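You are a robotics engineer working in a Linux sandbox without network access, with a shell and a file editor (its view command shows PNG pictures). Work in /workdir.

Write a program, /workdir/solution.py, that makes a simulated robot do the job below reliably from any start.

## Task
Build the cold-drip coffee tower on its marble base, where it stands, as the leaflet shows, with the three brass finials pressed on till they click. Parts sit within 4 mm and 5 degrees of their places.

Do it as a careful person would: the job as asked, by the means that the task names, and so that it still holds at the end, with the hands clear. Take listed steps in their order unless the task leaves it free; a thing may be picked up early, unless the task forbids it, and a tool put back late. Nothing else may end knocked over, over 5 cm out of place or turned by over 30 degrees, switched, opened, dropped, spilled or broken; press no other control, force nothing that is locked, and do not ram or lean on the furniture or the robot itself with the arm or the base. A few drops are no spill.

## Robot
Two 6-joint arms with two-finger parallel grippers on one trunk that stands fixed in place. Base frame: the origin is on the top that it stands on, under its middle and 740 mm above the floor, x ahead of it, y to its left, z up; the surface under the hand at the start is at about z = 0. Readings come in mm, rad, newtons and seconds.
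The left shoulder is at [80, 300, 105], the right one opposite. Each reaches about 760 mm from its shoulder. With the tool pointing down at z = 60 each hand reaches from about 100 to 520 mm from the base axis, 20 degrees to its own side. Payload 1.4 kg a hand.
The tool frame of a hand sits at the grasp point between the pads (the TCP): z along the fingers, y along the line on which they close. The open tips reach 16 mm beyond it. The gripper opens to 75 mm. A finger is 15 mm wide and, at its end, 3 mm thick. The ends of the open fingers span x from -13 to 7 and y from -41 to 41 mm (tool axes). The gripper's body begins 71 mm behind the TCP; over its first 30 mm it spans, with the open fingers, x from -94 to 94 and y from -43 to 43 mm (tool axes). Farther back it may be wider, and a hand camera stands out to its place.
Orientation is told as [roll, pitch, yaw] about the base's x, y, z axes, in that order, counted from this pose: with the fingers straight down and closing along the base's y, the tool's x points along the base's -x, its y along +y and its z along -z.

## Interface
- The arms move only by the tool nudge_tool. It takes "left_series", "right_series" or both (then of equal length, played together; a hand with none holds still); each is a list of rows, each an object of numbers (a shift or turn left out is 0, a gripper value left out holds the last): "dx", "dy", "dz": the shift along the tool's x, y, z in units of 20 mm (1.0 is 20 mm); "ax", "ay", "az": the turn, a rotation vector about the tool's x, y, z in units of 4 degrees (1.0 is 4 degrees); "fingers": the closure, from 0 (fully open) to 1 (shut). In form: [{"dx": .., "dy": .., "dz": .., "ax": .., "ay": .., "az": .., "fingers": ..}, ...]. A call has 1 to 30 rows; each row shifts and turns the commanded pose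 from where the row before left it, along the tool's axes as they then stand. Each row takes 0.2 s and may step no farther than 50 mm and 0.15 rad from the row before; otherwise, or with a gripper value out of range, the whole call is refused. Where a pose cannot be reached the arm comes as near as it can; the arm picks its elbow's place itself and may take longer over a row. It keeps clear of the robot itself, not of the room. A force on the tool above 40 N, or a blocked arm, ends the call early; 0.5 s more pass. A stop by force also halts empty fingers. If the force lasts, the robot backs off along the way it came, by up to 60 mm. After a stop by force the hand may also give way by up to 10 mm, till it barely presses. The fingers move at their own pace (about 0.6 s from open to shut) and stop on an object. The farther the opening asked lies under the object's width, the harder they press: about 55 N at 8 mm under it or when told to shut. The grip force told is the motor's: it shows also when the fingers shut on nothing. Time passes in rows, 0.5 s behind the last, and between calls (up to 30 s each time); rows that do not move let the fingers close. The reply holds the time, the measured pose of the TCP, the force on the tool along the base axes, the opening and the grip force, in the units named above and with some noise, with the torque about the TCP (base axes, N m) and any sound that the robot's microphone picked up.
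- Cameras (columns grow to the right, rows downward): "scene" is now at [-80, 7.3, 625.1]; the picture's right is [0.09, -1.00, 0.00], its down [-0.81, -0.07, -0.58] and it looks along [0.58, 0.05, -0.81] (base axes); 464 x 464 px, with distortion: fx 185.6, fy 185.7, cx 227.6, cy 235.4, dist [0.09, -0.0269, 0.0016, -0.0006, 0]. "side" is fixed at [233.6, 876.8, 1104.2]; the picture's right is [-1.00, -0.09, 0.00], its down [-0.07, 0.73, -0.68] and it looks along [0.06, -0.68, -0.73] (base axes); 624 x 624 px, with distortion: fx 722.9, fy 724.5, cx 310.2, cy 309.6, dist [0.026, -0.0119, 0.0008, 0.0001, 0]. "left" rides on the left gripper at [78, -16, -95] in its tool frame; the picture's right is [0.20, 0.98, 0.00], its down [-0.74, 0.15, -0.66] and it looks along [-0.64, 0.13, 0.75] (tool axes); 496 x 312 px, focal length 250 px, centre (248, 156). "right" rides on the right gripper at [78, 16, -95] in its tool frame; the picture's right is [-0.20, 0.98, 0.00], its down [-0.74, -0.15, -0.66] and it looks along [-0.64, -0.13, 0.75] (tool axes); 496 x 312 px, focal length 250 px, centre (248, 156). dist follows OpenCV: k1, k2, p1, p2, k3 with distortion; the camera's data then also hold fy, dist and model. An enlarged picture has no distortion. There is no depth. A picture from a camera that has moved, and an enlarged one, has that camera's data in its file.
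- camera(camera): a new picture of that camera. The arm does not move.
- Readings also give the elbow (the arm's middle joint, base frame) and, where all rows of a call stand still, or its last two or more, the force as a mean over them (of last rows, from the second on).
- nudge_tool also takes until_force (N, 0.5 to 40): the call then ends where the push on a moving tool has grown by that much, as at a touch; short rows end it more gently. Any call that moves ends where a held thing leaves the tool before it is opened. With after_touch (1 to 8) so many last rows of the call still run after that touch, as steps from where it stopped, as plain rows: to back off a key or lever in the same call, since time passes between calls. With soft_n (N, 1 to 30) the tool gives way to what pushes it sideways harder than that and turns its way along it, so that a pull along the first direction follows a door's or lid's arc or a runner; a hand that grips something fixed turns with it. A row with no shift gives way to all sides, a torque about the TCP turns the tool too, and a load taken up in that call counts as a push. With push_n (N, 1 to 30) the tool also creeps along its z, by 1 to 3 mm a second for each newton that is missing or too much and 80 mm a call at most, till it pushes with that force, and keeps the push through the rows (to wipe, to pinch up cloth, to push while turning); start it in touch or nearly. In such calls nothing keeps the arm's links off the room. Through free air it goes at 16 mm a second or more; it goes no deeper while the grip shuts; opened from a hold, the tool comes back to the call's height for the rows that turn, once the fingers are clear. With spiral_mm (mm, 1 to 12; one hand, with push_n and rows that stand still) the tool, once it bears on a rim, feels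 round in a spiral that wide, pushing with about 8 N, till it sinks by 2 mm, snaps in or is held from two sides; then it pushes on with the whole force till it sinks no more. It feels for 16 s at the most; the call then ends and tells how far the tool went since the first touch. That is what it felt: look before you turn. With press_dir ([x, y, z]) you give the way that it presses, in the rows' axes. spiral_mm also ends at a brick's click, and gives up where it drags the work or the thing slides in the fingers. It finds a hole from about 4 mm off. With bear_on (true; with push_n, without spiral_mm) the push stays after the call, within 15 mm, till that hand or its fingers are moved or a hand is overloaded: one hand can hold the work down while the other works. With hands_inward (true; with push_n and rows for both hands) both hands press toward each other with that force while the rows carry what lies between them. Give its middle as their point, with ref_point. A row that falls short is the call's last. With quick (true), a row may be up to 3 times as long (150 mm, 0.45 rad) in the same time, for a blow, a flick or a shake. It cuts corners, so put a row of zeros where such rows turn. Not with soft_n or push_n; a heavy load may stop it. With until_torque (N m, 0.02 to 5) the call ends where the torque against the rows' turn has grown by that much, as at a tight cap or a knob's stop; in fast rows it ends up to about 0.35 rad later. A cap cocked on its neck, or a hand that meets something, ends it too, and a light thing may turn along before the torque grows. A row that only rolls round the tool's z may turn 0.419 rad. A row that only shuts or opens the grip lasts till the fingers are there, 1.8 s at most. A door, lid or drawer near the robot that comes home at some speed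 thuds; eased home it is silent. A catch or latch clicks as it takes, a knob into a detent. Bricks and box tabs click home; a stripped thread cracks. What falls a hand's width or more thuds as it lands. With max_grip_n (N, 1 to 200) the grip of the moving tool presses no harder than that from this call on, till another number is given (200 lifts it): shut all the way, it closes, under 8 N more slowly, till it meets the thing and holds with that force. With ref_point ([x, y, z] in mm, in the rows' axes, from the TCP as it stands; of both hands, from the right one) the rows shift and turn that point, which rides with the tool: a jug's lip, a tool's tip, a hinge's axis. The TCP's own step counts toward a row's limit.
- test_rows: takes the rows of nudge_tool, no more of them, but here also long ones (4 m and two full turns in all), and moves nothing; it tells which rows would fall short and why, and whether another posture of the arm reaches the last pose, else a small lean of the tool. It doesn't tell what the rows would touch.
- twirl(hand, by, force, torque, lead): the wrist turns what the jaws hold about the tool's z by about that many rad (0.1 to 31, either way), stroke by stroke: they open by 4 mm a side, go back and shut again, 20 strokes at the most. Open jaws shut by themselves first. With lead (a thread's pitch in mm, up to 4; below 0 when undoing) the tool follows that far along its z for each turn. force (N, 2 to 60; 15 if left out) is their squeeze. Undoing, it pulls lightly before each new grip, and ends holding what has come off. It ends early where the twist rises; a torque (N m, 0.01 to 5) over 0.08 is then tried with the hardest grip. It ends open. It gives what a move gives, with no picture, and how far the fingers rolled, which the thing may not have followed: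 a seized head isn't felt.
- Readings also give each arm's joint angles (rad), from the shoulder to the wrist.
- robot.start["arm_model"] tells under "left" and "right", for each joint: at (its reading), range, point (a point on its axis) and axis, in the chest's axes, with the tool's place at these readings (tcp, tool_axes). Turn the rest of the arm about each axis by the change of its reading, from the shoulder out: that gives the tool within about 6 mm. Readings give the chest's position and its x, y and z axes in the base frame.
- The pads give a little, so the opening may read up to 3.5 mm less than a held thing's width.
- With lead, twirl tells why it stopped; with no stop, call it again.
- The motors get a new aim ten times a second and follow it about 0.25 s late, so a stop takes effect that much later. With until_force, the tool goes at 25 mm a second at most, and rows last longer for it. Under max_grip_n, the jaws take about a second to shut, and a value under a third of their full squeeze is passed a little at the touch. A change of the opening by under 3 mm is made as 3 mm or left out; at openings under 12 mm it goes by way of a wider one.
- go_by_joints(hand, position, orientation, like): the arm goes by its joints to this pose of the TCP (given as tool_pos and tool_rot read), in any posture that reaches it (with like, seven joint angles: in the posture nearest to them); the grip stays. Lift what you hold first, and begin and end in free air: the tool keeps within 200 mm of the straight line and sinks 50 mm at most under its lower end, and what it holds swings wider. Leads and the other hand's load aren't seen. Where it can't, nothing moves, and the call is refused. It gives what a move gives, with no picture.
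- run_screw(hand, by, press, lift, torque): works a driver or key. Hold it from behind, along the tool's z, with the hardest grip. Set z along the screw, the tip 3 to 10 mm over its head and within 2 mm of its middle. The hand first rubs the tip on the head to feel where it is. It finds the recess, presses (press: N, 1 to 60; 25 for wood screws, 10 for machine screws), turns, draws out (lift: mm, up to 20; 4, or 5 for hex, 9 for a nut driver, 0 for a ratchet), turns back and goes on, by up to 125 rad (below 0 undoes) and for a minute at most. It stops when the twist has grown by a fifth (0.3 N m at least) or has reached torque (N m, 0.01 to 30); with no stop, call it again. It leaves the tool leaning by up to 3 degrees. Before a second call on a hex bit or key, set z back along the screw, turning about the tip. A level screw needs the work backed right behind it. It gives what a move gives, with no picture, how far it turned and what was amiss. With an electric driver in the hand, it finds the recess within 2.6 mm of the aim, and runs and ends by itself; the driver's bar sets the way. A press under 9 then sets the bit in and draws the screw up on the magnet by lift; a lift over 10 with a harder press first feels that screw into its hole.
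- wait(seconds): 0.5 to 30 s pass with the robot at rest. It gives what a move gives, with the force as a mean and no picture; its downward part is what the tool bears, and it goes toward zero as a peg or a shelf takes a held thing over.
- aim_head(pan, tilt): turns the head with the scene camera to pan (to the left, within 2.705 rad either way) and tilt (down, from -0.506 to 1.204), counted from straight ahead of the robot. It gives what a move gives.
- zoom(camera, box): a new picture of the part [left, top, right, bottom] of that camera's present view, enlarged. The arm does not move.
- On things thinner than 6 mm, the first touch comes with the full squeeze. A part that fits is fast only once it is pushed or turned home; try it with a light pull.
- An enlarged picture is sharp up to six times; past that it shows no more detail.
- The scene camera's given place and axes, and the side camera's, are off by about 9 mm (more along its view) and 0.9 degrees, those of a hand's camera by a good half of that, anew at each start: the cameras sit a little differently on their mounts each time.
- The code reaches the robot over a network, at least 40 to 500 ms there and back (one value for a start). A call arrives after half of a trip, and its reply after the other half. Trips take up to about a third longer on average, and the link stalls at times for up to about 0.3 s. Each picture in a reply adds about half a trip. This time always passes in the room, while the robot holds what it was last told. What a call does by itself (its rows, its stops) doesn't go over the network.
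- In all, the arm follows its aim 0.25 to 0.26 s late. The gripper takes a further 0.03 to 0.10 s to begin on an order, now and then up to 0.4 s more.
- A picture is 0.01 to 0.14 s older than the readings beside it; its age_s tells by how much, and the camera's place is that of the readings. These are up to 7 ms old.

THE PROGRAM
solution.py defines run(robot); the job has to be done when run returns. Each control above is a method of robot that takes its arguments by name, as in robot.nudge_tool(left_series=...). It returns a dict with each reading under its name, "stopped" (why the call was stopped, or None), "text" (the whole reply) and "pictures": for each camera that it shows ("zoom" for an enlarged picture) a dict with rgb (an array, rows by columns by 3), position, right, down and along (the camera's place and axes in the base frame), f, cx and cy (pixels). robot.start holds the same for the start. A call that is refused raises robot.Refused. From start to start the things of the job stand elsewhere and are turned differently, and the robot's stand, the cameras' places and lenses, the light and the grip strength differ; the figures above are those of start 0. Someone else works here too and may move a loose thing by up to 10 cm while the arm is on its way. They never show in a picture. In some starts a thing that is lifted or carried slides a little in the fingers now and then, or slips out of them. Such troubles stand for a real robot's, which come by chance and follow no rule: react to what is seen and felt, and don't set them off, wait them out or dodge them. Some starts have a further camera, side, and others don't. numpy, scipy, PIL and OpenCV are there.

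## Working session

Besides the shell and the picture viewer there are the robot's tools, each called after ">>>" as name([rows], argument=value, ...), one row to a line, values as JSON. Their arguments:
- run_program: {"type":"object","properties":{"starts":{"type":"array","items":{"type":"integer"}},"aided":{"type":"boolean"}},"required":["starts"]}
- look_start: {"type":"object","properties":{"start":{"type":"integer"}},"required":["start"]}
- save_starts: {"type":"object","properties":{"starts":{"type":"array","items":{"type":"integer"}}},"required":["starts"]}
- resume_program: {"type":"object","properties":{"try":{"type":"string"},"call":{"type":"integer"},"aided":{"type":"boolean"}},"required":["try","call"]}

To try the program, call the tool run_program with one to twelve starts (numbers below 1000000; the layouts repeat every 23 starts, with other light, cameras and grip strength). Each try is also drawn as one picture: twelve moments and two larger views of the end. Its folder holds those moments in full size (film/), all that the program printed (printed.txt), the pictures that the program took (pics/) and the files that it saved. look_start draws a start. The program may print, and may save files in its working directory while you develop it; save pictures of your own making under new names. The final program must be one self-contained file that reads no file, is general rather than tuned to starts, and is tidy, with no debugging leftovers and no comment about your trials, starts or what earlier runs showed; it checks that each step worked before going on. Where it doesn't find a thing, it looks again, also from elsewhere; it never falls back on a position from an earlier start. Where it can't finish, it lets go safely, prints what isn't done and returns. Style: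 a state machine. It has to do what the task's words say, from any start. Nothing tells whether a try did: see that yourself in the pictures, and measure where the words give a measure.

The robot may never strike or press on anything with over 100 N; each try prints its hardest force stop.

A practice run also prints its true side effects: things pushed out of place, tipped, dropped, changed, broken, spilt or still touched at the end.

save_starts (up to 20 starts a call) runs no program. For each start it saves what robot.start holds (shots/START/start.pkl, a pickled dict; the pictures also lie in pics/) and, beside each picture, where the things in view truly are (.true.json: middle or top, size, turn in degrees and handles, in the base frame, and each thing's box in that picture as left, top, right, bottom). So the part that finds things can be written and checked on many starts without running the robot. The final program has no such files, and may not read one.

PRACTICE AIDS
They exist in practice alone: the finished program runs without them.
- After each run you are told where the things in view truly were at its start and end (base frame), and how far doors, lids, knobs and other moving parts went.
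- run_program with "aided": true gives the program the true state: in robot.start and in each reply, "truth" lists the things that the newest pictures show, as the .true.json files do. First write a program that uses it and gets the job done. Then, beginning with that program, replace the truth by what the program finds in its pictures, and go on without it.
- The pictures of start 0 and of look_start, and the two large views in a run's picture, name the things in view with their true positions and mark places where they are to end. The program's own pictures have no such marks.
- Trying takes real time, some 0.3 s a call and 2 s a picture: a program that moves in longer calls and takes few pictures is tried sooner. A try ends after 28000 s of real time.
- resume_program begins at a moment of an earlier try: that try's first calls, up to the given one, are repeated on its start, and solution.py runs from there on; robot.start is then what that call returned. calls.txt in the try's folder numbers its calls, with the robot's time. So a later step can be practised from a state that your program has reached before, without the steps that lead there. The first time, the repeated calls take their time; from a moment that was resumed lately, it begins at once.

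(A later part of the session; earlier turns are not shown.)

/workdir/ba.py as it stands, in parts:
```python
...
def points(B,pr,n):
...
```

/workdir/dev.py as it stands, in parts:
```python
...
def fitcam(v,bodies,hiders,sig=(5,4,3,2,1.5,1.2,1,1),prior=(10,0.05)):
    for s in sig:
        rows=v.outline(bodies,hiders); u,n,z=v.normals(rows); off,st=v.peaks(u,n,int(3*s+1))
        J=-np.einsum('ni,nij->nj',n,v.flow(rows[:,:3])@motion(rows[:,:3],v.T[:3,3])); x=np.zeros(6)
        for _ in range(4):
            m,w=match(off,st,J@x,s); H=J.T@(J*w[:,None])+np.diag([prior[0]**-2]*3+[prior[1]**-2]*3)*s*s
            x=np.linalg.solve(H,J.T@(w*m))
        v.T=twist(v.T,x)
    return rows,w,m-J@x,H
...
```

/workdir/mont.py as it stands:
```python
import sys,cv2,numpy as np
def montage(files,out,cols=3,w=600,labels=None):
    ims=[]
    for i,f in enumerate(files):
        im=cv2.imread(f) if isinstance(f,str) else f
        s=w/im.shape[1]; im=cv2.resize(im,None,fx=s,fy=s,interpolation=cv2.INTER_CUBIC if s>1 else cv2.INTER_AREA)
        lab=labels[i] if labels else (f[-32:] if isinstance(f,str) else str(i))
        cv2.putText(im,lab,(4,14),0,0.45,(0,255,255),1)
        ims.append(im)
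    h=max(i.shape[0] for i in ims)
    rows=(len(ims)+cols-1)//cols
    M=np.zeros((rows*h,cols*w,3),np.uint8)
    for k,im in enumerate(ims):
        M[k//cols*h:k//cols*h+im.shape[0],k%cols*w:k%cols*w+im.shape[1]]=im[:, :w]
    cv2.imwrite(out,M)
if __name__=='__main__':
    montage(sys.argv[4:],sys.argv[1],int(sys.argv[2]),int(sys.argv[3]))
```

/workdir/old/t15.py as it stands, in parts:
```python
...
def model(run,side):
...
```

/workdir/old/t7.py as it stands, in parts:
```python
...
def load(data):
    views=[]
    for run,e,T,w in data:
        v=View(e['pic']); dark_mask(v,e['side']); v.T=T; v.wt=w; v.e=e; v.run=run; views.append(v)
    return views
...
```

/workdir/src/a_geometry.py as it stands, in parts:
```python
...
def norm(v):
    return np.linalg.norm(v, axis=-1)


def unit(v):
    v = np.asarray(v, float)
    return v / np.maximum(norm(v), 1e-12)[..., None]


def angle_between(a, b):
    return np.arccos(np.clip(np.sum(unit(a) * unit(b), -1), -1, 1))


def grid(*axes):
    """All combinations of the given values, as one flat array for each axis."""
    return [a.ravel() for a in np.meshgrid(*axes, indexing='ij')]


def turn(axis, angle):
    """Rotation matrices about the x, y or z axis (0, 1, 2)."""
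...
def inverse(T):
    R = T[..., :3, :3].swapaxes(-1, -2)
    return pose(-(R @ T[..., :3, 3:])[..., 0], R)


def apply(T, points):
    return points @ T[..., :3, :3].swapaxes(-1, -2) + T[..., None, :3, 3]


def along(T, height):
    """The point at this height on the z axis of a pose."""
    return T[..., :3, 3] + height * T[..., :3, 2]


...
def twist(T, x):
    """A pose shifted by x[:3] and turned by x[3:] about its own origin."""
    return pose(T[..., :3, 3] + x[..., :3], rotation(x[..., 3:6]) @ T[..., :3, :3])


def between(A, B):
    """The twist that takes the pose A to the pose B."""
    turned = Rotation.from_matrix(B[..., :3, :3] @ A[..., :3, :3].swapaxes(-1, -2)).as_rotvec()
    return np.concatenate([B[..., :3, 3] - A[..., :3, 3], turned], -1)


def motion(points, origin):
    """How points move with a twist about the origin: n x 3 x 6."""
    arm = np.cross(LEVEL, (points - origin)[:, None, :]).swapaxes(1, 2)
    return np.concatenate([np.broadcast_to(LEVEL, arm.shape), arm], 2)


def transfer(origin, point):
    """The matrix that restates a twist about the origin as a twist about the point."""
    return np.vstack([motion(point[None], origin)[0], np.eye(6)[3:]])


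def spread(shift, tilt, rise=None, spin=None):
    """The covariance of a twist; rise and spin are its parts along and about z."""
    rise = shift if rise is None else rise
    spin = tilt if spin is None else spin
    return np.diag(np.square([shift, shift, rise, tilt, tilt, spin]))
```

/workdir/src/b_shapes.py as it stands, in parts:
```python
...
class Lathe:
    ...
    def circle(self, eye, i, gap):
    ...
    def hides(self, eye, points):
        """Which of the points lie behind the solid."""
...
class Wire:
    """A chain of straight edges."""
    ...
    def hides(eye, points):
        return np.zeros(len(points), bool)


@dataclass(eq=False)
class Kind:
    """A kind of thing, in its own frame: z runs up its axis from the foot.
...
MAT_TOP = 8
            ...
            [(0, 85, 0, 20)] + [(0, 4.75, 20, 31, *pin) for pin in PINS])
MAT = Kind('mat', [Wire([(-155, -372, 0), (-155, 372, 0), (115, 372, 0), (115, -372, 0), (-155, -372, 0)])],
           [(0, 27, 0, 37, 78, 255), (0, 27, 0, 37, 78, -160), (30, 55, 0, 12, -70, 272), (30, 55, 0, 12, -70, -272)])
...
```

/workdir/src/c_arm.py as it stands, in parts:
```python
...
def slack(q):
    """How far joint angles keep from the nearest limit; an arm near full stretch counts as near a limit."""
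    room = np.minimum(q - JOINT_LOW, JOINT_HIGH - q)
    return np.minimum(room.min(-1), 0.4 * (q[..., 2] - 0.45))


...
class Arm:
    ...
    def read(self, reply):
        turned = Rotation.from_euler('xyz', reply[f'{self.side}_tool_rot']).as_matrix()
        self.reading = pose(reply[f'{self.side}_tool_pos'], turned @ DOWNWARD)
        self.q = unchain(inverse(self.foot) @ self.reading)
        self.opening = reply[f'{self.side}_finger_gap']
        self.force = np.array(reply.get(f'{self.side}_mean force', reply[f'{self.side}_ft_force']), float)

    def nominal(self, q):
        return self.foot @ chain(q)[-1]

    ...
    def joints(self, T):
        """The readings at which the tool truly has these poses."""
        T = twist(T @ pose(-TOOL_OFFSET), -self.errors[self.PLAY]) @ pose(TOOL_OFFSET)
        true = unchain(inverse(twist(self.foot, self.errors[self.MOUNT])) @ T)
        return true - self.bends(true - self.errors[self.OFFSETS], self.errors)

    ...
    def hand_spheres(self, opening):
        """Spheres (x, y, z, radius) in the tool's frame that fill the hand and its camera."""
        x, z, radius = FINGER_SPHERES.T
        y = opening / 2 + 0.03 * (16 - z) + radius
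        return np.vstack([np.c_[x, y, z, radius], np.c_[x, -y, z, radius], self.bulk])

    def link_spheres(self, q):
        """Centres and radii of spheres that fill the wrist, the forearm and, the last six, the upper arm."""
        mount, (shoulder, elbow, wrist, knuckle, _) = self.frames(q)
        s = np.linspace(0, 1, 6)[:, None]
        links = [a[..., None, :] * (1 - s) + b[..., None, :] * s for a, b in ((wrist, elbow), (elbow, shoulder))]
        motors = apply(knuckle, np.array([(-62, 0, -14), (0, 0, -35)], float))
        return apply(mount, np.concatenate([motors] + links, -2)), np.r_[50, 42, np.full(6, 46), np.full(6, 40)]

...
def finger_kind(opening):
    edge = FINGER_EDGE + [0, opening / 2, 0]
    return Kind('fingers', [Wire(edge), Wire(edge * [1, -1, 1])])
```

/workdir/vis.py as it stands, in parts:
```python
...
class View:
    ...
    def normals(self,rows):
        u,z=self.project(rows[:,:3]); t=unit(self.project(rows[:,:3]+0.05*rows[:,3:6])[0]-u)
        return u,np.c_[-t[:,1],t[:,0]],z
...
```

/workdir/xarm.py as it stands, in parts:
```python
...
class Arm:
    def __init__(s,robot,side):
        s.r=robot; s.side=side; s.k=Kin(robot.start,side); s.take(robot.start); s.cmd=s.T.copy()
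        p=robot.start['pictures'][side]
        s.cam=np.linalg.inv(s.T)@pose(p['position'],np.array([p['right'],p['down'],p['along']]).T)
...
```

```bash
cd /workdir && cat > src/d_view.py <<'E'
# ---------------------------------------------------------------------------------------------------- pictures

OPPONENT_COLOURS = np.array([[0.33, 0.34, 0.33], [0.7, 0, -0.7], [-0.5, 1, -0.5]], np.float32)


class View:
    """One picture of a hand camera, with the readings that go with it."""

    def __init__(self, arm, reply):
        picture = next(iter(reply['pictures'].values()))
        self.arm, self.reply, self.pose = arm, reply, arm.camera.pose
        self.rgb = cv2.GaussianBlur(picture['rgb'].astype(np.float32), (0, 0), 0.7)
        self.image = self.rgb @ OPPONENT_COLOURS.T
        self.size = np.array(self.image.shape[1::-1])
        self.focal, self.centre = picture['f'], np.array([picture['cx'], picture['cy']]) - 0.5
        self.grain = max(0.6, float(np.median(norm(self.image[:, 2:] - self.image[:, :-2]))) / 2)
        self.maps = {}

    @property
    def eye(self):
        return self.pose[:3, 3]

    def project(self, points):
        """Pixels and depths of points."""
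        local = (points - self.eye) @ self.pose[:3, :3]
        return self.centre + self.focal * local[..., :2] / np.maximum(local[..., 2:], 1), local[..., 2]

    def rays(self, pixels):
        return np.c_[(pixels - self.centre) / self.focal, np.ones(len(pixels))] @ self.pose[:3, :3].T

    def frames(self, points, border=3):
        pixels, depth = self.project(points)
        return (depth > 15) & (pixels > border).all(-1) & (pixels < self.size - 1 - border).all(-1)

    def flow(self, points):
        """Pixels moved for each mm that the points move: n x 2 x 3."""
        axes, (pixels, depth) = self.pose[:3, :3].T, self.project(points)
        return (self.focal * axes[:2] - (pixels - self.centre)[:, :, None] * axes[2]) / depth[:, None, None]

    def peaks(self, pixels, normals, reach):
        """The offsets and strengths of the edges that cross the lines along the normals."""
        steps = np.arange(-reach - 2, reach + 3)
        lines = pixels[:, None] + steps[:, None] * normals[:, None]
        aside = (normals[:, ::-1] * [1, -1])[:, None]
        colours = np.mean([cv2.remap(self.image, (lines + k * aside).astype(np.float32), None, cv2.INTER_LINEAR,
                                     borderMode=cv2.BORDER_REPLICATE) for k in (-2, -0.7, 0.7, 2)], 0)
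        slope = norm(colours[:, 2:] - colours[:, :-2]) / 2
        before, here, after = slope[:, :-2], slope[:, 1:-1], slope[:, 2:]
        top = (here > before) & (here >= after)
        offsets = steps[2:-2] + np.where(top, (before - after) / np.minimum(2 * (before - 2 * here + after), -1e-6), 0)
        return offsets, top * here ** 4 / (here ** 4 + (1.8 * self.grain) ** 4) * np.minimum(here / 20, 1) ** 0.4

    def edge_maps(self, blur):
        """For eight directions, how much more edge there is at each pixel than round about it."""
        if not self.maps:
            dx, dy = (cv2.Sobel(self.image, cv2.CV_32F, k, 1 - k, scale=1 / 8) for k in (1, 0))
            slopes = [norm(math.cos(a) * dx + math.sin(a) * dy) for a in np.arange(8) * math.pi / 8]
            edges = [np.maximum(slopes[k] - 1.5 * slopes[k - 4], 0) ** 2 for k in range(8)]
            self.maps[0] = [edge / (edge + (1.8 * self.grain) ** 2) for edge in edges]
        if blur not in self.maps:
            maps = [cv2.GaussianBlur(edge, (0, 0), blur) for edge in self.maps[0]]
            maps = [edge - cv2.blur(edge, (8 * blur + 7,) * 2) for edge in maps]
            self.maps[blur] = np.pad(np.array(maps, np.float16), ((0, 0), (1, 1), (1, 1)))
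        return self.maps[blur]

    def lookup(self, maps, layers, pixels):
        """Values of maps that have an empty border, which stands for all that is outside the picture."""
        x, y = np.moveaxis(np.clip(pixels + 1.5, 0, self.size + 1).astype(np.int32), -1, 0)
        return maps[layers, y, x].astype(np.float32)


def direction_layers(normals):
    return np.rint(np.arctan2(normals[..., 1], normals[..., 0]) * 8 / math.pi).astype(int) % 8


class Outline:
    """The edge points that a thing of this kind and pose shows in a view, and how they move with its twist."""

    def __init__(self, view, kind, T, hidden, pitch=5):
        local_eye = apply(inverse(T), view.eye[None])[0]
        rows = kind.edges(local_eye, pitch / view.focal)
        rows = rows[view.frames(apply(T, rows[:, :3]))]
        rows = rows[~kind.hides(local_eye, rows[:, :3])]
        rows = rows[~hidden(apply(T, rows[:, :3]))]
        self.view, self.points = view, apply(T, rows[:, :3])
        self.pixels, depth = view.project(self.points)
        self.scale = view.focal / depth
        flow = view.flow(self.points)
        tangents = unit(np.einsum('nij,nj->ni', flow, rows[:, 3:] @ T[:3, :3].T))
        self.normals = tangents[:, ::-1] * [-1, 1]
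        self.drift = flow @ motion(self.points, T[:3, 3])
        self.jacobian = np.einsum('ni,nij->nj', self.normals, self.drift)

    def __len__(self):
        return len(self.points)

    def doubt(self, covariance):
        """How many pixels the edges may be off."""
        return math.sqrt(np.mean(np.sum(self.jacobian @ covariance * self.jacobian, 1)))

    def search(self, covariance):
        """The twist, among those that the covariance allows, that lays the outline best on the picture's edges."""
        chance = np.random.default_rng(0)
        root, layers = np.linalg.cholesky(covariance), direction_layers(self.normals)
        doubt = self.doubt(covariance)
        best, width = np.zeros((1, 6)), 1.4
        while width * doubt > 1.5:
            blur = int(2 ** np.clip(round(math.log2(width * doubt / 6)), 0, 3))
            tries = best[chance.integers(len(best), size=1500)] + width * chance.standard_normal((1500, 6))
            tries[:len(best)] = best
            pixels = self.pixels + np.tensordot(tries @ root.T, self.drift, (1, 2))
            score = self.view.lookup(self.view.edge_maps(blur), layers, pixels).mean(1)
            best = tries[np.argsort(np.sum(tries ** 2, 1) * 0.004 * score.max() - score)[:20]]
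            width *= 0.45
        return root @ best[0]

    def equations(self, peaks, step, looseness):
        """Information matrix and vector for the twist, and the edges' support, when the outline moves by step."""
        offsets, strengths = peaks
        noise = np.hypot(0.8, 0.15 * self.scale)
        near = strengths * np.exp(-0.5 * ((offsets - (self.jacobian @ step)[:, None]) / (looseness * noise)[:, None]) ** 2)
        total = near.sum(1)
        found, belief = np.sum(near * offsets, 1) / np.maximum(total, 1e-9), total / (total + 0.12)
        weighted = self.jacobian.T * (belief / noise ** 2 * min(1, 60 / len(self)))
        return weighted @ self.jacobian, weighted @ found, belief.mean()

    def peaks(self, looseness):
        return self.view.peaks(self.pixels, self.normals, int(3 * looseness * math.hypot(0.8, 0.15 * self.scale.max())) + 1)


@dataclass
class Fit:
    """The twist that lays a thing on its edges in pictures, as information about that twist."""
    step: np.ndarray
    information: np.ndarray
    evidence: np.ndarray
    support: float
    count: int


def fit_edges(sights, kind, T, covariance):
    """Fits a thing's pose to its edges. sights pairs each view with a test for hidden points; None if too few show."""
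    step, prior = np.zeros(6), np.linalg.inv(covariance)
    for looseness in (2.5, 1.6, 1, 1):
        outlines = [Outline(view, kind, twist(T, step), hidden) for view, hidden in sights]
        outlines = [outline for outline in outlines if len(outline) > 11]
        if not outlines:
            return None
        peaks, extra = [outline.peaks(looseness) for outline in outlines], np.zeros(6)
        counts = [len(outline) for outline in outlines]
        for _ in range(3):
            matrices, vectors, supports = zip(*(o.equations(p, extra, looseness) for o, p in zip(outlines, peaks)))
            information, evidence = sum(matrices), sum(vectors)
            extra = np.linalg.solve(information + prior, evidence - prior @ step)
        evidence = evidence + information @ step
        step = step + extra
    return Fit(step, information, evidence, np.average(supports, weights=counts), sum(counts))


E
cat > src/e_world.py <<'E'
# ------------------------------------------------------------------------------------------------- world model

class Body:
    """A thing with a pose: in the base frame, or in the tool's frame while an arm holds it."""

    def __init__(self, kind, local, slots):
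        self.kind, self.local, self.slots, self.holder = kind, local, slots, None
        self.support = None

    @property
    def pose(self):
        return self.holder.tool() @ self.local if self.holder else self.local

    @property
    def middle(self):
        return along(self.pose, self.kind.height / 2)


class World:
    """A Kalman filter over the errors of both arms and the poses of all things."""
    MODEL_ERROR = spread(0.15, 0.1 * DEG)
    LEAST_SUPPORT = 0.4

    def __init__(self, reply):
        self.arms, self.things, self.bodies = [Arm('left'), Arm('right')], [], []
        self.covariance = np.zeros((0, 0))
        self.base = self.mat = None
        for arm in self.arms:
            arm.read(reply)
            arm.slots = self.new_slots(np.diag(arm.ERROR_SIZES ** 2))
            arm.camera = self.new_body(None, arm.camera_mount, spread(4.5, 0.45 * DEG), holder=arm)
            arm.fingers = self.new_body(None, pose(), spread(0.01, 1e-5), holder=arm)

    def new_slots(self, covariance):
        self.covariance = block_diag(self.covariance, covariance)
        return np.arange(len(self.covariance) - len(covariance), len(self.covariance))

    def new_body(self, kind, T, covariance, **ties):
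        body = Body(kind, T, self.new_slots(covariance))
        self.bodies.append(body)
        self.put(body, T, covariance, **ties)
        return body

    def add(self, kind, T, covariance, anchor=None):
        self.things.append(self.new_body(kind, T, covariance, anchor=anchor))
        return self.things[-1]

    def put(self, body, T, covariance, holder=None, anchor=None):
        """Gives a body a new pose, known that well in its holder's frame, from its anchor or else on its own."""
        tie = np.zeros((6, len(self.covariance)))
        if anchor:
            tie = transfer(anchor.pose[:3, 3], T[:3, 3]) @ self.sensitivity(anchor)
        body.local, body.holder = T, holder
        shared = tie @ self.covariance
        self.covariance[body.slots], self.covariance[:, body.slots] = shared, shared.T
        self.covariance[np.ix_(body.slots, body.slots)] = shared @ tie.T + covariance

    def loosen(self, body, covariance):
        self.covariance[np.ix_(body.slots, body.slots)] += covariance

    def other(self, arm):
        return self.arms[arm is self.arms[0]]

    def read(self, reply):
        """Takes in new readings; as far as an arm has moved, its play is no longer known."""
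        for arm in self.arms:
            before = arm.q
            arm.read(reply)
            kept = math.exp(-max(norm(arm.q - before) - 0.004, 0) / 0.15)
            play = arm.slots[arm.PLAY]
            arm.errors[arm.PLAY] *= kept
            self.covariance[play] *= kept
            self.covariance[:, play] *= kept
            self.covariance[play, play] += (1 - kept ** 2) * arm.ERROR_SIZES[arm.PLAY] ** 2

    def sensitivity(self, body):
        """The twist of a body in the base frame for each of the filter's unknowns."""
        matrix = np.zeros((6, len(self.covariance)))
        matrix[:, body.slots] = np.eye(6)
        if body.holder:
            tool = body.holder.tool()
            matrix[:, body.slots] = block_diag(tool[:3, :3], tool[:3, :3])
            matrix[:, body.holder.slots] = transfer(tool[:3, 3], body.pose[:3, 3]) @ body.holder.sensitivity()
        return matrix

    def relative(self, body, observer):
        """The same for the twist of a body as another body sees it."""
        return self.sensitivity(body) - transfer(observer.pose[:3, 3], body.pose[:3, 3]) @ self.sensitivity(observer)

    def correct(self, matrix, information, evidence):
        """The filter's update for information about matrix @ unknowns."""
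        shared = self.covariance @ matrix.T
        gain = shared @ np.linalg.inv(np.eye(len(matrix)) + information @ matrix @ shared)
        change = gain @ evidence
        self.covariance -= gain @ information @ shared.T
        self.covariance = (self.covariance + self.covariance.T) / 2
        for arm in self.arms:
            arm.errors += change[arm.slots]
        for body in self.bodies:
            body.local = twist(body.local, change[body.slots])

    def hidden_test(self, view, target=None):
        """A function that tells which points the arms and the things other than the target hide in this view."""
        hiders = [(thing.kind, inverse(thing.pose)) for thing in self.things if thing is not target]

        def hidden(points):
            result = self.other(view.arm).hides(view.eye, points, own=False)
            if target is not view.arm.fingers:
                result |= view.arm.hides(view.eye, points, own=True)
            for kind, T in hiders:
                result |= kind.hides(apply(T, view.eye[None])[0], apply(T, points))
            return result
        return hidden

    def measure(self, view, body):
        """Corrects the filter by a body's edges. Returns their support, or None where too little of it shows."""
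        view.pose = view.arm.camera.pose
        T, hidden = body.pose, self.hidden_test(view, body)
        outline = Outline(view, body.kind, T, hidden)
        if len(outline) < 12:
            return None
        matrix = self.relative(body, view.arm.camera)
        covariance = matrix @ self.covariance @ matrix.T + self.MODEL_ERROR
        fit = fit_edges([(view, hidden)], body.kind, T, covariance, outline.search(covariance))
        if fit is None:
            return None
        if fit.support >= self.LEAST_SUPPORT:
            damping = np.linalg.inv(np.eye(6) + fit.information @ self.MODEL_ERROR)
            self.correct(matrix, damping @ fit.information, damping @ fit.evidence)
            view.pose = view.arm.camera.pose
        return fit.support

    def measure_fingers(self, view):
        view.arm.fingers.kind = finger_kind(view.arm.opening)
        return self.measure(view, view.arm.fingers)

    def observe(self, view, things):
        """Measures things in one view, those that fill most of it first. Returns the support for each that shows."""
        view.pose = view.arm.camera.pose
        sizes = {thing: len(Outline(view, thing.kind, thing.pose, self.hidden_test(view, thing), 10)) for thing in things}
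        supports = {thing: self.measure(view, thing) for thing in sorted(things, key=sizes.get, reverse=True) if sizes[thing] > 5}
        return {thing: support for thing, support in supports.items() if support is not None}


E
python3 - <<'E'
import re
s=open('/workdir/src/d_view.py').read()
s=s.replace("def fit_edges(sights, kind, T, covariance):","def fit_edges(sights, kind, T, covariance, step):").replace("    step, prior = np.zeros(6), np.linalg.inv(covariance)\n","    prior = np.linalg.inv(covariance)\n")
open('/workdir/src/d_view.py','w').write(s)
E
cat > lib.py <<'E'
import glob,pickle,time,json,sys,os
exec(compile(''.join(open(f).read() for f in sorted(glob.glob('/workdir/src/*.py'))),'/workdir/_all.py','exec'))
open('/workdir/_all.py','w').write(''.join(open(f).read() for f in sorted(glob.glob('/workdir/src/*.py'))))
from mont import montage
np.set_printoptions(suppress=True,linewidth=170,precision=2)
def draw(world,view,things=None,scale=2,flip=True):
    rgb=next(iter(view.reply['pictures'].values()))['rgb']
    im=cv2.resize((255*(rgb[:,:,::-1]/255)**0.7).astype(np.uint8),None,fx=scale,fy=scale,interpolation=cv2.INTER_CUBIC)
    for t in (world.things if things is None else things):
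        o=Outline(view,t.kind,t.pose,world.hidden_test(view,t))
        for p in (o.pixels+0.5)*scale-0.5: cv2.circle(im,(int(p[0]*16),int(p[1]*16)),12,(0,255,0),-1,cv2.LINE_AA,4)
    return im[::-1,::-1].copy() if flip else im
E
cat > t1.py <<'E'
from lib import *
st,L=pickle.load(open('runs/007_start5/log.pkl','rb'))
def rep(e):
    r=dict(st); s=e['side']; r[s+'_tool_pos']=e['T'][:3,3].round(1); r[s+'_tool_rot']=Rotation.from_matrix(e['T'][:3,:3]@DOWNWARD).as_euler('xyz'); r[s+'_finger_gap']=e['gap']; r['pictures']={'x':e['pic']}
    o='left' if s=='right' else 'right'; r[o+'_tool_pos']=[300,600*(1 if o=='left' else -1),120]; return r
w=World(st)
base=w.add(BASE,pose((440,15,8)),spread(20,0.1*DEG,1,2*DEG)); mat=w.add(MAT,base.pose,spread(1,0.01*DEG,0.1,0.2*DEG),anchor=base)
ims=[]
for side in ('left','right'):
    arm=w.arms[side=='right']; E=[e for e in L if e['side']==side]
    for e in [e for e in E if e['tag'][:6]=='finger' and e['gap']>60][:2]:
        w.read(rep(e)); v=View(arm,rep(e)); print('fingers',w.measure_fingers(v),between(arm.camera_mount,arm.camera.local)[:3],v.grain)
    for k,e in enumerate([e for e in E if e['tag']=='calz'][::3]):
        t=time.time(); w.read(rep(e)); v=View(arm,rep(e)); T0=v.pose; s=w.observe(v,w.things); d=between(T0,v.pose)
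        print(side,k,d[:3],d[3:]/DEG,np.array(list(s.values())),round(time.time()-t,2))
        if k==2 and side=='left':
            for x in (-122,-68,-14):
                for K,y in ((LONG_POST,142),(SHORT_POST,-142)): w.add(K,base.pose@pose((x,y,0)),spread(3,0.5*DEG,0.5),anchor=base)
            for y in (272,-272): w.add(SHELF,base.pose@pose((-70,y,12)),spread(3,0.5*DEG,0.5),anchor=base)
        if k in(0,5): ims.append(draw(w,v))
    print(arm.errors[:3],arm.errors[3:16]/DEG)
for t in w.things: print(t.kind.name,(inverse(base.pose)@t.pose)[:3,3])
print(base.pose)
montage(ims,'v/a.png',2,900)
E
python3 t1.py
```

```text
fingers 0.8569834485829828 [ 2.97 -0.51 -2.27] 1.0044214725494385
fingers 0.8814251829301265 [ 3.3  -0.26 -2.58] 0.9099557399749756
left 0 [-4.53  1.24  5.31] [0.65 1.79 0.43] [0.67 0.57] 0.28
left 1 [6.24 5.88 1.86] [ 0.69  1.31 -3.33] [0.74 0.65] 0.2
left 2 [ 1.48  0.16 -0.1 ] [-0.04  0.01 -0.11] [0.76 0.72] 0.16
left 3 [-4.29  2.98 -1.54] [-0.1  -0.07  0.62] [0.79 0.67 0.85 0.85 0.85 0.78 0.77 0.77 0.87] 0.7
left 4 [-1.92 -3.32 -2.63] [-0.   -0.43 -0.68] [0.78 0.79 0.81 0.72 0.83 0.73 0.85 0.7 ] 0.48
left 5 [-2.    0.41  0.8 ] [0.07 0.19 0.53] [0.8  0.82 0.84 0.85 0.87 0.85 0.84 0.85] 0.46
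left 6 [-1.27 -1.21 -1.18] [ 0.14 -0.45  0.1 ] [0.78 0.8  0.83 0.8  0.77 0.83 0.83 0.86 0.78] 0.38
left 7 [-0.94 -0.87 -0.69] [ 0.06 -0.22  0.16] [0.79 0.82 0.82 0.66 0.79 0.86 0.85 0.86 0.74 0.86] 0.37
[4.6  0.54 3.28] [ 0.22 -0.98  0.02  0.04  0.22  0.26  2.16  0.68  1.37 -0.    0.15  0.14  0.94]
fingers 0.8522522714404778 [ 0.4   3.5  -3.55] 0.6
fingers 0.8831250765432084 [ 0.59  3.64 -3.67] 0.6
right 0 [-2.12  5.15  3.6 ] [ 1.78 -1.17 -2.33] [0.84 0.76 0.87 0.83 0.84 0.83 0.85 0.83 0.8  0.88] 0.52
right 1 [-3.41  1.89  0.02] [-0.05  0.47 -0.28] [0.83 0.76 0.85 0.86 0.83 0.87 0.85 0.8 ] 0.35
right 2 [-1.09  2.05 -1.45] [-0.31 -0.23 -0.15] [0.82 0.8  0.84 0.83 0.86 0.83 0.8  0.87] 0.46
right 3 [-0.51 -0.91  0.68] [0.17 0.2  0.19] [0.81 0.77 0.86 0.88 0.84 0.77] 0.37
right 4 [ 0.52  0.33 -0.27] [-0.2  -0.08  0.06] [0.8  0.84 0.88 0.82 0.84] 0.36
right 5 [-1.06  0.38 -1.16] [ 0.16 -0.11  0.14] [0.84 0.86 0.81 0.87 0.83 0.86 0.83 0.87 0.87] 0.5
right 6 [-0.17  0.17 -0.52] [ 0.06  0.   -0.17] [0.84 0.83 0.84 0.83 0.83 0.88 0.81 0.87] 0.5
right 7 [0.46 0.12 0.03] [ 0.03 -0.04  0.09] [0.82 0.85 0.84 0.8  0.79 0.82 0.85 0.78 0.86] 0.5
[-8.29 -0.92  4.13] [ 0.29 -0.52  0.26  0.7   0.02 -0.   -1.95  1.79  3.32  0.08  0.1   0.27  1.29]
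marble base [0. 0. 0.]
mat [ 8.07 -1.99 -0.07]
long post [-122.73  142.23    1.09]
short post [-122.55 -142.46    0.73]
long post [-68.59 142.12   0.64]
short post [ -68.42 -142.54    0.66]
long post [-14.54 142.33   0.07]
short post [ -14.42 -142.45    0.37]
shelf [-70.59 272.4   12.61]
shelf [ -70.5  -272.85   12.42]
[[  1.    -0.    -0.   425.69]
 [  0.     1.     0.     0.49]
 [  0.    -0.     1.     7.32]
 [  0.     0.     0.     1.  ]]
```

View /workdir/v/a.png

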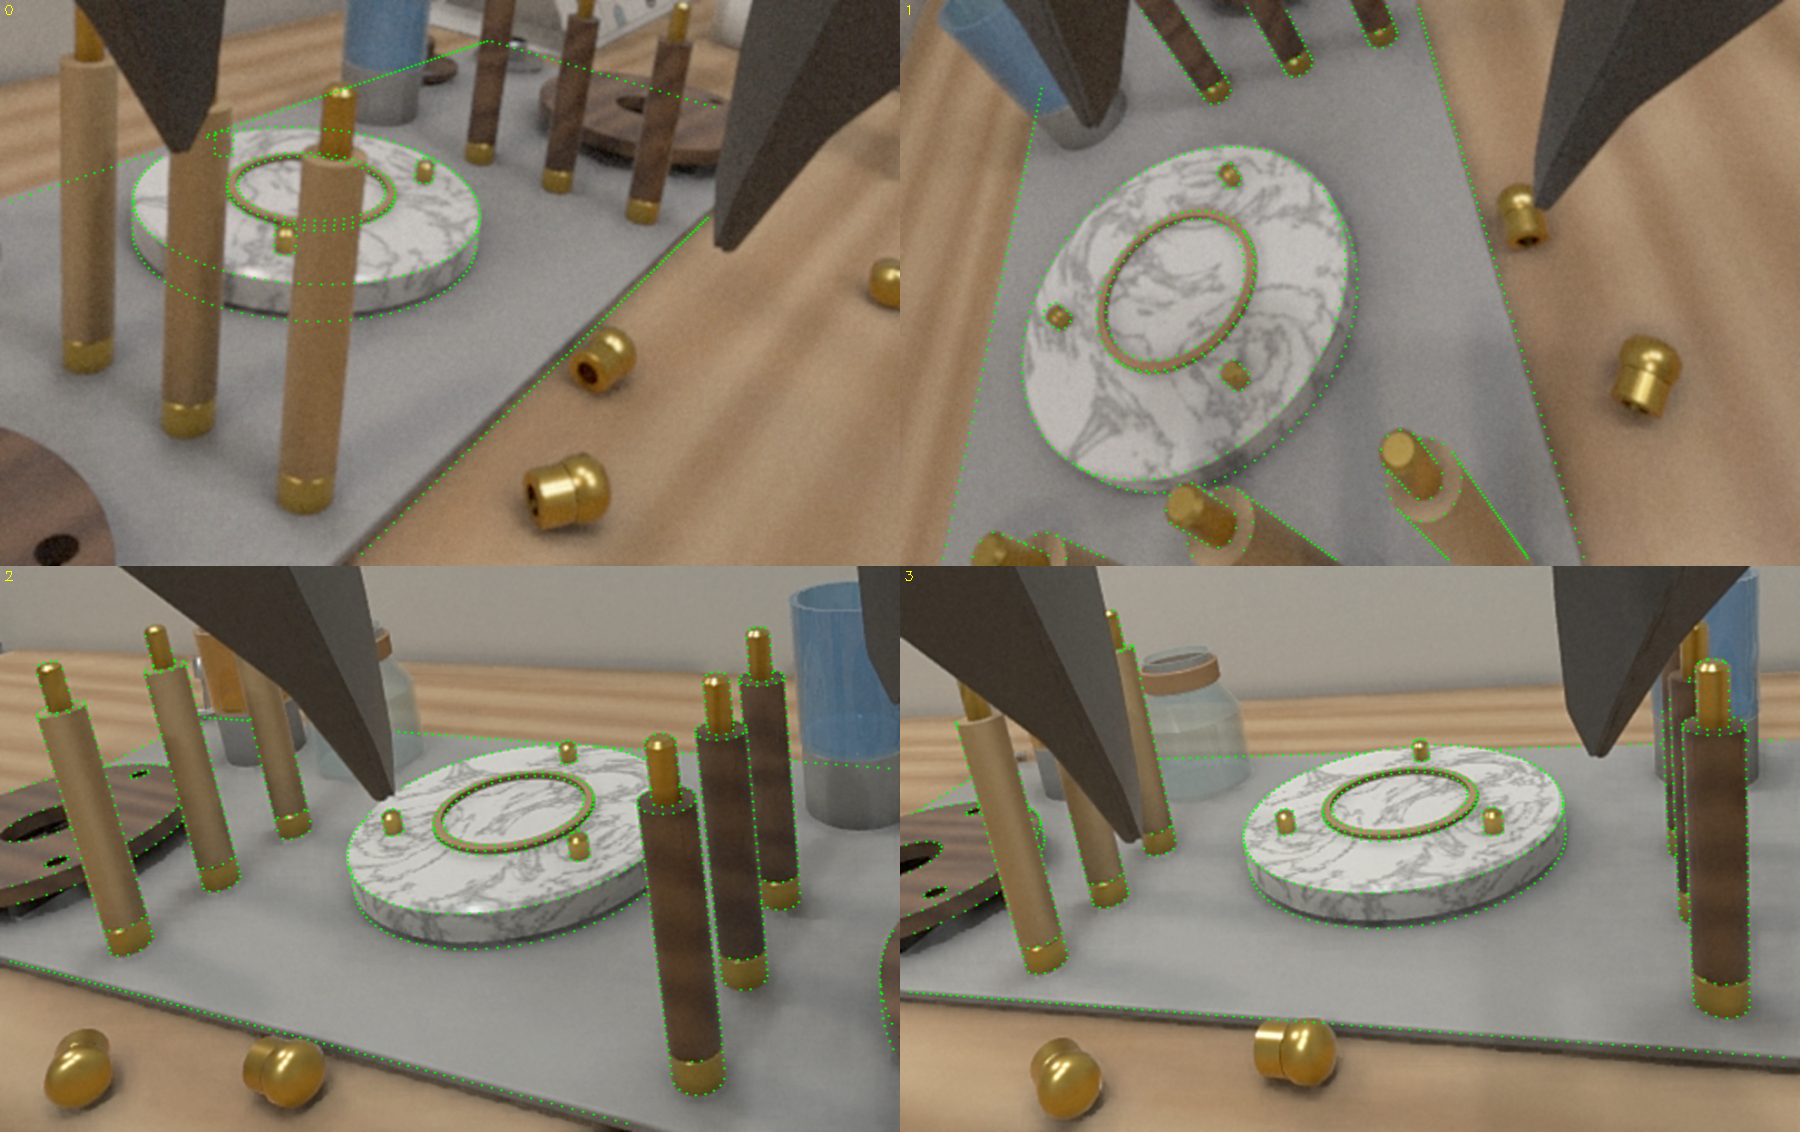

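```bash
cd /workdir && python3 - <<'E'
s=open('src/b_shapes.py').read()
s=s.replace('''@dataclass(eq=False)
class Kind:''','''class Slab(Wire):
    """A rectangular plate whose top lies at z = 0."""

    def __init__(self, near, far, half_width, thickness):
        super().__init__([(x, y * half_width, 0) for x, y in ((near, 1), (near, -1), (far, -1), (far, 1), (near, 1))])
        self.thickness = thickness

    def edges(self, eye, pitch):
        top = super().edges(eye, pitch)
        faces_eye = np.sum(np.cross(top[:, 3:], UP) * (eye - top[:, :3]), 1) > 0
        return np.vstack([top, top[faces_eye] - [0, 0, self.thickness, 0, 0, 0]])


@dataclass(eq=False)
class Kind:''')
s=s.replace("[Wire([(-155, -372, 0), (-155, 372, 0), (115, 372, 0), (115, -372, 0), (-155, -372, 0)])]","[Slab(-150, 120, 372, MAT_TOP)]")
open('src/b_shapes.py','w').write(s)
E
cat > src/g_paths.py <<'E'
# --------------------------------------------------------------------------------------------- keeping clear

FAR = 60
WAY_MARGIN = 18
JOINT_LEVERS = np.array([500, 450, 400, 250, 220, 130])
# Boxes (least and greatest x, y, z) as seen from the mat: table, mat, wall, leaflet and the two bins.
ROOM = np.array([[(-2000, -2000, -500), (2000, 2000, -MAT_TOP)],
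                 [(-150, -372, -50), (120, 372, 0)],
                 [(275, -2000, -50), (2000, 2000, 2000)],
                 [(35, -900, -50), (300, -388, 330)],
                 [(-600, -1000, -50), (50, -595, 140)],
                 [(-600, 680, -50), (50, 1100, 140)]], float)
# Until the parts are found, they may stand anywhere in this box.
UNSURVEYED = np.array([[(-2000, -2000, -500), (2000, 2000, 165)]], float)
CAMERA_POLE = np.array([[0, 60, 0, 700, -10, 0]], float)
ARM_FOOT = np.array([[0, 42, 0, 120, 0, 0]], float)


def travel(a, b):
    """Roughly how far the hand moves between two sets of joint angles."""
    return norm((a - b) * JOINT_LEVERS)


def tube_rows(T, tubes):
    """Rows of centre, axis, middle radius, half wall, half height and rounding."""
    inner, outer, bottom, top, x, y = tubes.T
    middle = np.where(inner > 0, (inner + outer) / 2, 0)
    return np.c_[apply(T, np.c_[x, y, (bottom + top) / 2]), np.tile(T[:3, 2], (len(x), 1)),
                 middle, outer - middle, (top - bottom) / 2, 0 * x]


def tube_distances(points, rows):
    offsets = [points[:, k, None] - rows[:, k] for k in range(3)]
    height = sum(offset * rows[:, 3 + k] for k, offset in enumerate(offsets))
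    radius = np.sqrt(np.maximum(sum(offset * offset for offset in offsets) - height * height, 0))
    a, b = np.abs(radius - rows[:, 6]) - rows[:, 7], np.abs(height) - rows[:, 8]
    return np.hypot(np.maximum(a, 0), np.maximum(b, 0)) + np.minimum(np.maximum(a, b), 0) - rows[:, 9]


class Obstacles:
    """All that one arm has to keep clear of. moved gives things other poses than their own, or None to leave them out."""

    def __init__(self, world, arm, moved=None, other_arm=True):
        self.arm = arm
        poses = {thing: thing.pose for thing in world.things if thing.holder is not arm} | (moved or {})
        rows = [tube_rows(T, thing.kind.tubes) for thing, T in poses.items() if T is not None]
        rows += [tube_rows(pose(), CAMERA_POLE), tube_rows(world.other(arm).foot, ARM_FOOT)]
        if other_arm:
            other = world.other(arm)
            hand = other.hand_spheres(other.opening)[::2]
            centres, radii = other.link_spheres(other.q)
            centres, radii = np.vstack([centres, apply(other.tool(), hand[:, :3])]), np.r_[radii, hand[:, 3] + 10]
            rows.append(np.c_[centres, np.zeros((len(radii), 6)), radii])
        self.rows = np.vstack(rows).astype(np.float32)
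        self.site, self.boxes = (inverse(world.mat.pose), ROOM) if world.surveyed else (pose(), UNSURVEYED)

    def distance(self, points):
        """From points (... x n x 3) to the nearest obstacle; exact up to FAR."""
        shape, points = points.shape[:-1], points.reshape(-1, 3)
        local = apply(self.site, points).astype(np.float32)
        result = np.full(len(points), 2.0 * FAR, np.float32)
        for low, high in self.boxes.astype(np.float32):
            if (np.maximum(low - local.max(0), local.min(0) - high) < 2 * FAR).all():
                beyond = np.maximum(low - local, local - high)
                result = np.minimum(result, norm(np.maximum(beyond, 0)) + np.minimum(beyond.max(1), 0))
        for start in range(0, len(points), 1000):
            some = points[start:start + 1000].astype(np.float32)
            near = tube_distances(some.mean(0)[None], self.rows)[0] < norm(some - some.mean(0)).max() + FAR
            nearest = tube_distances(some, self.rows[near]).min(1, initial=2 * FAR)
            result[start:start + 1000] = np.minimum(result[start:start + 1000], nearest)
        return result.reshape(shape)

    def clearance(self, q, opening, load=None):
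        """The gap that the arm keeps at each row of joint angles; load holds spheres in the tool's frame."""
        spheres = self.arm.hand_spheres(opening)
        spheres = spheres if load is None else np.vstack([spheres, load])
        points = apply(self.arm.tool(q), spheres[:, :3])
        centres, radii = self.arm.link_spheres(q)
        gaps = self.distance(np.concatenate([points, centres], 1)) - np.r_[spheres[:, 3], radii]
        foot = tube_distances(points.reshape(-1, 3), tube_rows(self.arm.foot, ARM_FOOT)).reshape(len(q), -1)
        upper_arm = norm(points[:, ::3, None] - centres[:, None, -6:]).min(2) - radii[-1] - spheres[::3, 3]
        return np.minimum(np.c_[gaps, foot - spheres[:, 3], upper_arm].min(1), FAR)


def line(a, b):
    """Joint angles from a to b, some 8 mm apart."""
    return np.linspace(a, b, 2 + int(travel(a, b) / 8))


def route(clearance, start, goal):
    """Joint angles of a free way from start to goal, or None.

    The way keeps WAY_MARGIN off all things, less near an end that has less room. It is the shortest one over
    random postures, of which more are drawn for as long as none is free.
    """
    ends = np.array([start, goal])
    room = clearance(ends)

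    def free(q):
        needed = (room - 0.15 * np.abs(room) - 0.5 + 0.12 * travel(q[:, None], ends)).min(1)
        return clearance(q) >= np.minimum(needed, WAY_MARGIN)

    chance = np.random.default_rng(1)
    nodes, verdicts = ends, {}
    for _ in range(5):
        costs = travel(nodes[:, None], nodes) + 40
        for (i, j), passable in verdicts.items():
            costs[i, j] = costs[j, i] = costs[i, j] * passable
        for _ in range(120):
            before = dijkstra(costs, indices=1, return_predecessors=True)[1]
            way = [0]
            while way[-1] > 1 or len(way) == 1:
                way.append(before[way[-1]])
            if way[-1] != 1:
                break
            legs = list(zip(way[:-1], way[1:]))
            for i, j in legs:
                if (i, j) not in verdicts:
                    verdicts[i, j] = free(line(nodes[i], nodes[j])).all()
                if not verdicts[i, j]:
                    costs[i, j] = costs[j, i] = 0
                    break
            else:
                return np.vstack([line(nodes[i], nodes[j])[1:] for i, j in legs])
        share, width = chance.choice([0, 0, 0.5, 1, 1], (90, 1)), chance.choice([25, 60, 120], (90, 1))
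        drawn = start + share * (goal - start) + width * (chance.standard_normal((90, 6)) / JOINT_LEVERS + LIFTING)
        drawn = np.clip(drawn, JOINT_LOW + 0.06, JOINT_HIGH - 0.06)
        drawn = drawn[(slack(drawn) > 0.03) & free(drawn)]
        nodes = np.vstack([nodes, drawn[np.argsort(-clearance(drawn), kind='stable')[:30]]]) if len(drawn) else nodes
    return None


LIFTING = np.array([0, -2.2, 0.6, 0, 0, 0]) / 1000


def viewpoint(world, arm, target, size, distance, elevation, unlike=(), moved=None):
    """Joint angles from which the arm's camera sees a ball of this size well, and what that view costs; or None.

    The view is to be near the given distance and elevation and from another side than the points in unlike.
    """
    far, high, around, roll = grid(distance * np.array([0.75, 1, 1.3, 1.7]), np.arange(5, 80, 10) * DEG,
                                   np.arange(0, 360, 15) * DEG, np.arange(-90, 91, 30) * DEG)
    R = turn(2, around) @ turn(1, high + math.pi / 2) @ turn(2, roll + math.pi / 2)
    eyes = target - far[:, None] * R[..., 2]
    q = arm.joints(pose(eyes, R @ turn(0, -17 * DEG)) @ inverse(arm.camera.local))
    cost = 1.5 * np.abs(np.log(far / distance)) + 1.2 * np.abs(high - elevation) + travel(q, arm.q) / 1500
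    for point in unlike:
        cost += 2 * np.maximum(0.9 - angle_between(eyes - target, point - target), 0)
    order = [i for i in np.argsort(cost + 1e3 * (slack(q) < 0.06))[:500] if slack(q[i]) >= 0.06]
    if not order:
        return None
    q, eyes, R, cost = q[order], eyes[order], R[order], cost[order]
    room = Obstacles(world, arm).clearance(q, FULL_OPENING)
    cost = cost + np.maximum(40 - room, 0) / 30 + 1e3 * (room < 22)
    if world.surveyed:
        aims = target + 0.35 * size * (R[:, None, :, 0] * np.array([-1, -0.5, 0, 0.5, 1])[:, None])
        reach = unit(eyes[:, None] - aims)[:, :, None] * np.arange(0.6 * size + 8, 240, 11)[:, None]
        blocked = Obstacles(world, arm, moved).distance(aims[:, :, None] + reach).min(2) < 1
        cost = cost + 2.5 * blocked.mean(1)
    best = np.argmin(cost)
    return (q[best], cost[best]) if cost[best] < 100 else None


E
cat > src/h_hands.py <<'E'
# ------------------------------------------------------------------------------------------------------ moving

class Setback(Exception):
    """A step did not go as planned; the job goes on from what is then seen."""


class Hands:
    """Moves the arms, works the fingers and takes pictures; all readings go into the world model."""

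    def __init__(self, robot, world):
        self.robot, self.world = robot, world
        self.heard = ''
        for arm in world.arms:
            arm.command = arm.q

    def call(self, control, **arguments):
        reply = getattr(self.robot, control)(**arguments)
        self.world.read(reply)
        self.heard += ' '.join(str(value) for key, value in reply.items() if 'sound' in key or 'heard' in key)
        return reply

    def play(self, arm, commands, pause=0, **options):
        """Plays one row for each set of commanded joint angles. Tells whether all of them ran."""
        poses = arm.nominal(np.vstack([arm.command, commands]))
        steps = between(pose(), inverse(poses[:-1]) @ poses[1:]) / np.repeat([20, 4 * DEG], 3)
        rows = [dict(zip(('dx', 'dy', 'dz', 'ax', 'ay', 'az'), map(float, step))) for step in steps]
        rows += [{'dx': 0.0}] * pause
        for first in range(0, len(rows), 30):
            reply = self.call('nudge_tool', **{f'{arm.side}_series': rows[first:first + 30]}, **options)
            if reply['stopped'] or any('out of reach' in key for key in reply):
                arm.command = arm.q
                return False
        arm.command = commands[-1]
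        return True

    def go(self, arm, goal, without=()):
        """Takes the arm, with what it holds, to these joint angles by a free way; faster where there is more room."""
        obstacles = Obstacles(self.world, arm, dict.fromkeys(without))
        load = load_spheres(arm.held.kind, arm.held.local) if arm.held else None

        def clearance(q):
            return obstacles.clearance(q, arm.opening, load)

        way = route(clearance, arm.q, goal)
        if way is None:
            raise Setback(f'the {arm.side} arm has no free way')
        way = np.vstack([arm.q, way])
        fading = np.exp(-np.r_[0, np.cumsum(travel(way[1:], way[:-1]))] / 80)[:, None]
        way, pace = way + fading * (arm.command - arm.q), np.clip(clearance(way), 9, 45)
        poses, chosen = arm.nominal(way), [0]
        for i in range(1, len(way) - 1):
            step = between(poses[chosen[-1]], poses[i + 1])
            limit = min(pace[chosen[-1]:i + 2].min(), 12 + 0.5 * travel(way[i], goal), 12 * len(chosen))
            if norm(step[:3]) + 100 * norm(step[3:]) > limit or norm(step[3:]) > 0.13:
                chosen.append(i)
        if not self.play(arm, way[chosen[1:] + [-1]], pause=1):
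            raise Setback(f'the {arm.side} arm was stopped on its way')

    def slide(self, arm, T, pace=8, **options):
        """Moves the tool straight to a true pose, by pace mm a row. Tells whether nothing stopped it."""
        step = between(arm.tool(), T)
        count = max(1, math.ceil(norm(step[:3]) / pace), math.ceil(norm(step[3:]) / 0.05))
        way = arm.joints(twist(arm.tool(), np.linspace(0, 1, count + 1)[1:, None] * step)) + arm.command - arm.q
        return self.play(arm, np.clip(way, JOINT_LOW + 0.004, JOINT_HIGH - 0.004), **options)

    def set_fingers(self, arm, opening, **options):
        closure = float(np.clip(1 - opening / FULL_OPENING, 0, 1))
        self.call('nudge_tool', **{f'{arm.side}_series': [{'fingers': closure}]}, **options)

    def picture(self, arm, points=None):
        """A view from the arm's camera: all of it, or enlarged to what frames the points."""
        if points is not None:
            local = apply(inverse(arm.camera.pose), points)
            pixels = PICTURE_SIZE / 2 + FOCAL_LENGTH * local[:, :2] / np.maximum(local[:, 2:], 20)
            low, high = np.clip([pixels.min(0), pixels.max(0)], 0, PICTURE_SIZE)
            half = PICTURE_SIZE / 2 * max(((high - low) / PICTURE_SIZE).max(), 0.2)
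            if half[0] < 0.45 * PICTURE_SIZE[0]:
                middle = np.clip((low + high) / 2, half, PICTURE_SIZE - half)
                box = np.r_[middle - half, middle + half].clip(0).tolist()
                return View(arm, self.call('zoom', camera=arm.side, box=box))
        return View(arm, self.call('camera', camera=arm.side))


PICTURE_SIZE = np.array([496, 312])
FOCAL_LENGTH = 250


def load_spheres(kind, local):
    spheres = kind.spheres()
    return np.c_[apply(local, spheres[:, :3]), spheres[:, 3]]


E
sed -i 's/        self.base = self.mat = None/        self.base = self.mat = None\n        self.surveyed = False/' src/e_world.py
cat > t2.py <<'E'
from lib import *
st=pickle.load(open('shots/2/start.pkl','rb'))
w=World(st)
def rest(arm): return arm.joints(arm.foot@pose((300,0,260),turn(1,-35*DEG)@DOWNWARD))
X,Y=np.meshgrid(np.arange(680,100,-5.),np.arange(540,-460,-5.),indexing='ij'); P=np.c_[X.ravel(),Y.ravel(),0*X.ravel()+15]
cov=np.zeros(len(P)); res=np.zeros(len(P))
for a in w.arms: a.q=rest(a)
for a in w.arms:
    sg=1 if a.side=='left' else -1; eyes={}
    for spot in [(420,20*sg),(420,20*sg),(420,20*sg),(230,-100*sg),(230,120*sg),(330,280*sg),(520,200*sg),(520,350*sg),(520,280*sg)]:
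        t=time.time(); tg=np.r_[spot,20.]
        r=viewpoint(w,a,tg,100,330,55*DEG,eyes.get(spot,[]))
        if r is None: print('none'); continue
        ob=Obstacles(w,a); way=route(lambda q:ob.clearance(q,75),a.q,r[0])
        a.q=r[0]; E=a.camera.pose; eyes.setdefault(spot,[]).append(E[:3,3]); d=tg-E[:3,3]
        l=apply(inverse(E),P); u=250*l[:,:2]/l[:,2:]; ok=(l[:,2]>0)&(np.abs(u)<[240,148]).all(1)&~a.hides(E[:3,3],P,True)&~w.other(a).hides(E[:3,3],P,False)&(norm(l)<520)
        cov+=ok; res=np.maximum(res,ok*250/norm(l))
        print(a.side,spot,(r[0]/DEG).round(),round(r[1],2),E[:3,3].round(),norm(d).round(),round(math.asin(-d[2]/norm(d))/DEG),a.tool()[:3,3].round(),len(way),round(time.time()-t,2))
    a.q=rest(a)
ims=[cv2.applyColorMap(np.clip(c.reshape(X.shape),0,255).astype(np.uint8),cv2.COLORMAP_JET) for c in (cov*32,res*250)]
montage(ims,'v/a.png',2,600)
E
python3 t2.py
```

```text
none
none
none
none
none
none
none
none
none
none
none
none
none
none
none
none
none
none
```

```bash
cd /workdir && sed -i 's/^UNSURVEYED = .*/UNSURVEYED = np.array([[(-2000, -2000, -500), (2000, 2000, 60)], [(220, -2000, 0), (2000, 2000, 155)]], float)/; s/^# Until the parts are found, they may stand anywhere in this box./# Until the parts are found, they may stand anywhere in these boxes./' src/g_paths.py && sed -i 's/(2000, 2000, 60)\]/(2000, 2000, 25)]/' src/g_paths.py && python3 t2.py
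```

```text
left (420, 20) [ -9. -13.  95.  74.  35. -57.] 0.54 [207. 143. 371.] 429.0 55 [283. 138. 274.] 28 0.3
left (420, 20) [-27.  17.  68.  81.  11. 114.] 1.16 [469. 203. 290.] 330.0 55 [428. 118. 210.] 67 0.19
left (420, 20) [-47.  22.  59.  84. -10. -91.] 1.37 [256. -75. 290.] 330.0 55 [328. -14. 210.] 64 0.24
left (230, -100) [-72.   6.  80.  76.  -6.  57.] 0.29 [230.  89. 290.] 330.0 55 [213.  -3. 210.] 56 0.21
left (230, 120) [-55. -29. 107.  85.  -4. -70.] 0.31 [ 41. 120. 290.] 330.0 55 [133. 137. 210.] 59 0.14
left (330, 280) [-29. -38. 117.  80. -17.  26.] 0.6 [105. 340. 253.] 330.0 45 [202. 297. 190.] 43 0.17
left (520, 200) [-29. -24. 106.  62. -23. 103.] 0.55 [307. 323. 371.] 429.0 55 [349. 259. 274.] 30 0.2
left (520, 350) [-24. -14.  98.  74. -36.  77.] 0.49 [274. 350. 371.] 429.0 55 [342. 316. 274.] 18 0.18
left (520, 280) [-27. -21. 104.  68. -30.  90.] 0.45 [282. 344. 371.] 429.0 55 [339. 293. 274.] 11 0.19
right (420, -20) [  9. -13.  95.  74. -35.  57.] 0.54 [ 207. -143.  371.] 429.0 55 [ 283. -138.  274.] 28 0.24
right (420, -20) [  27.   17.   68.   81.  -11. -114.] 1.16 [ 469. -203.  290.] 330.0 55 [ 428. -118.  210.] 67 0.25
right (420, -20) [47. 22. 59. 84. 10. 91.] 1.37 [256.  75. 290.] 330.0 55 [328.  14. 210.] 64 0.25
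right (230, 100) [ 72.   6.  80.  76.   6. -57.] 0.29 [230. -89. 290.] 330.0 55 [213.   3. 210.] 56 0.25
right (230, -120) [ 55. -29. 107.  85.   4.  70.] 0.31 [  41. -120.  290.] 330.0 55 [ 133. -137.  210.] 59 0.18
right (330, -280) [ 29. -38. 117.  80.  17. -26.] 0.6 [ 105. -340.  253.] 330.0 45 [ 202. -297.  190.] 43 0.17
right (520, -200) [  29.  -24.  106.   62.   23. -103.] 0.55 [ 307. -323.  371.] 429.0 55 [ 349. -259.  274.] 30 0.2
right (520, -350) [ 24. -14.  98.  74.  36. -77.] 0.49 [ 274. -350.  371.] 429.0 55 [ 342. -316.  274.] 18 0.18
right (520, -280) [ 27. -21. 104.  68.  30. -90.] 0.45 [ 282. -344.  371.] 429.0 55 [ 339. -293.  274.] 11 0.18
```

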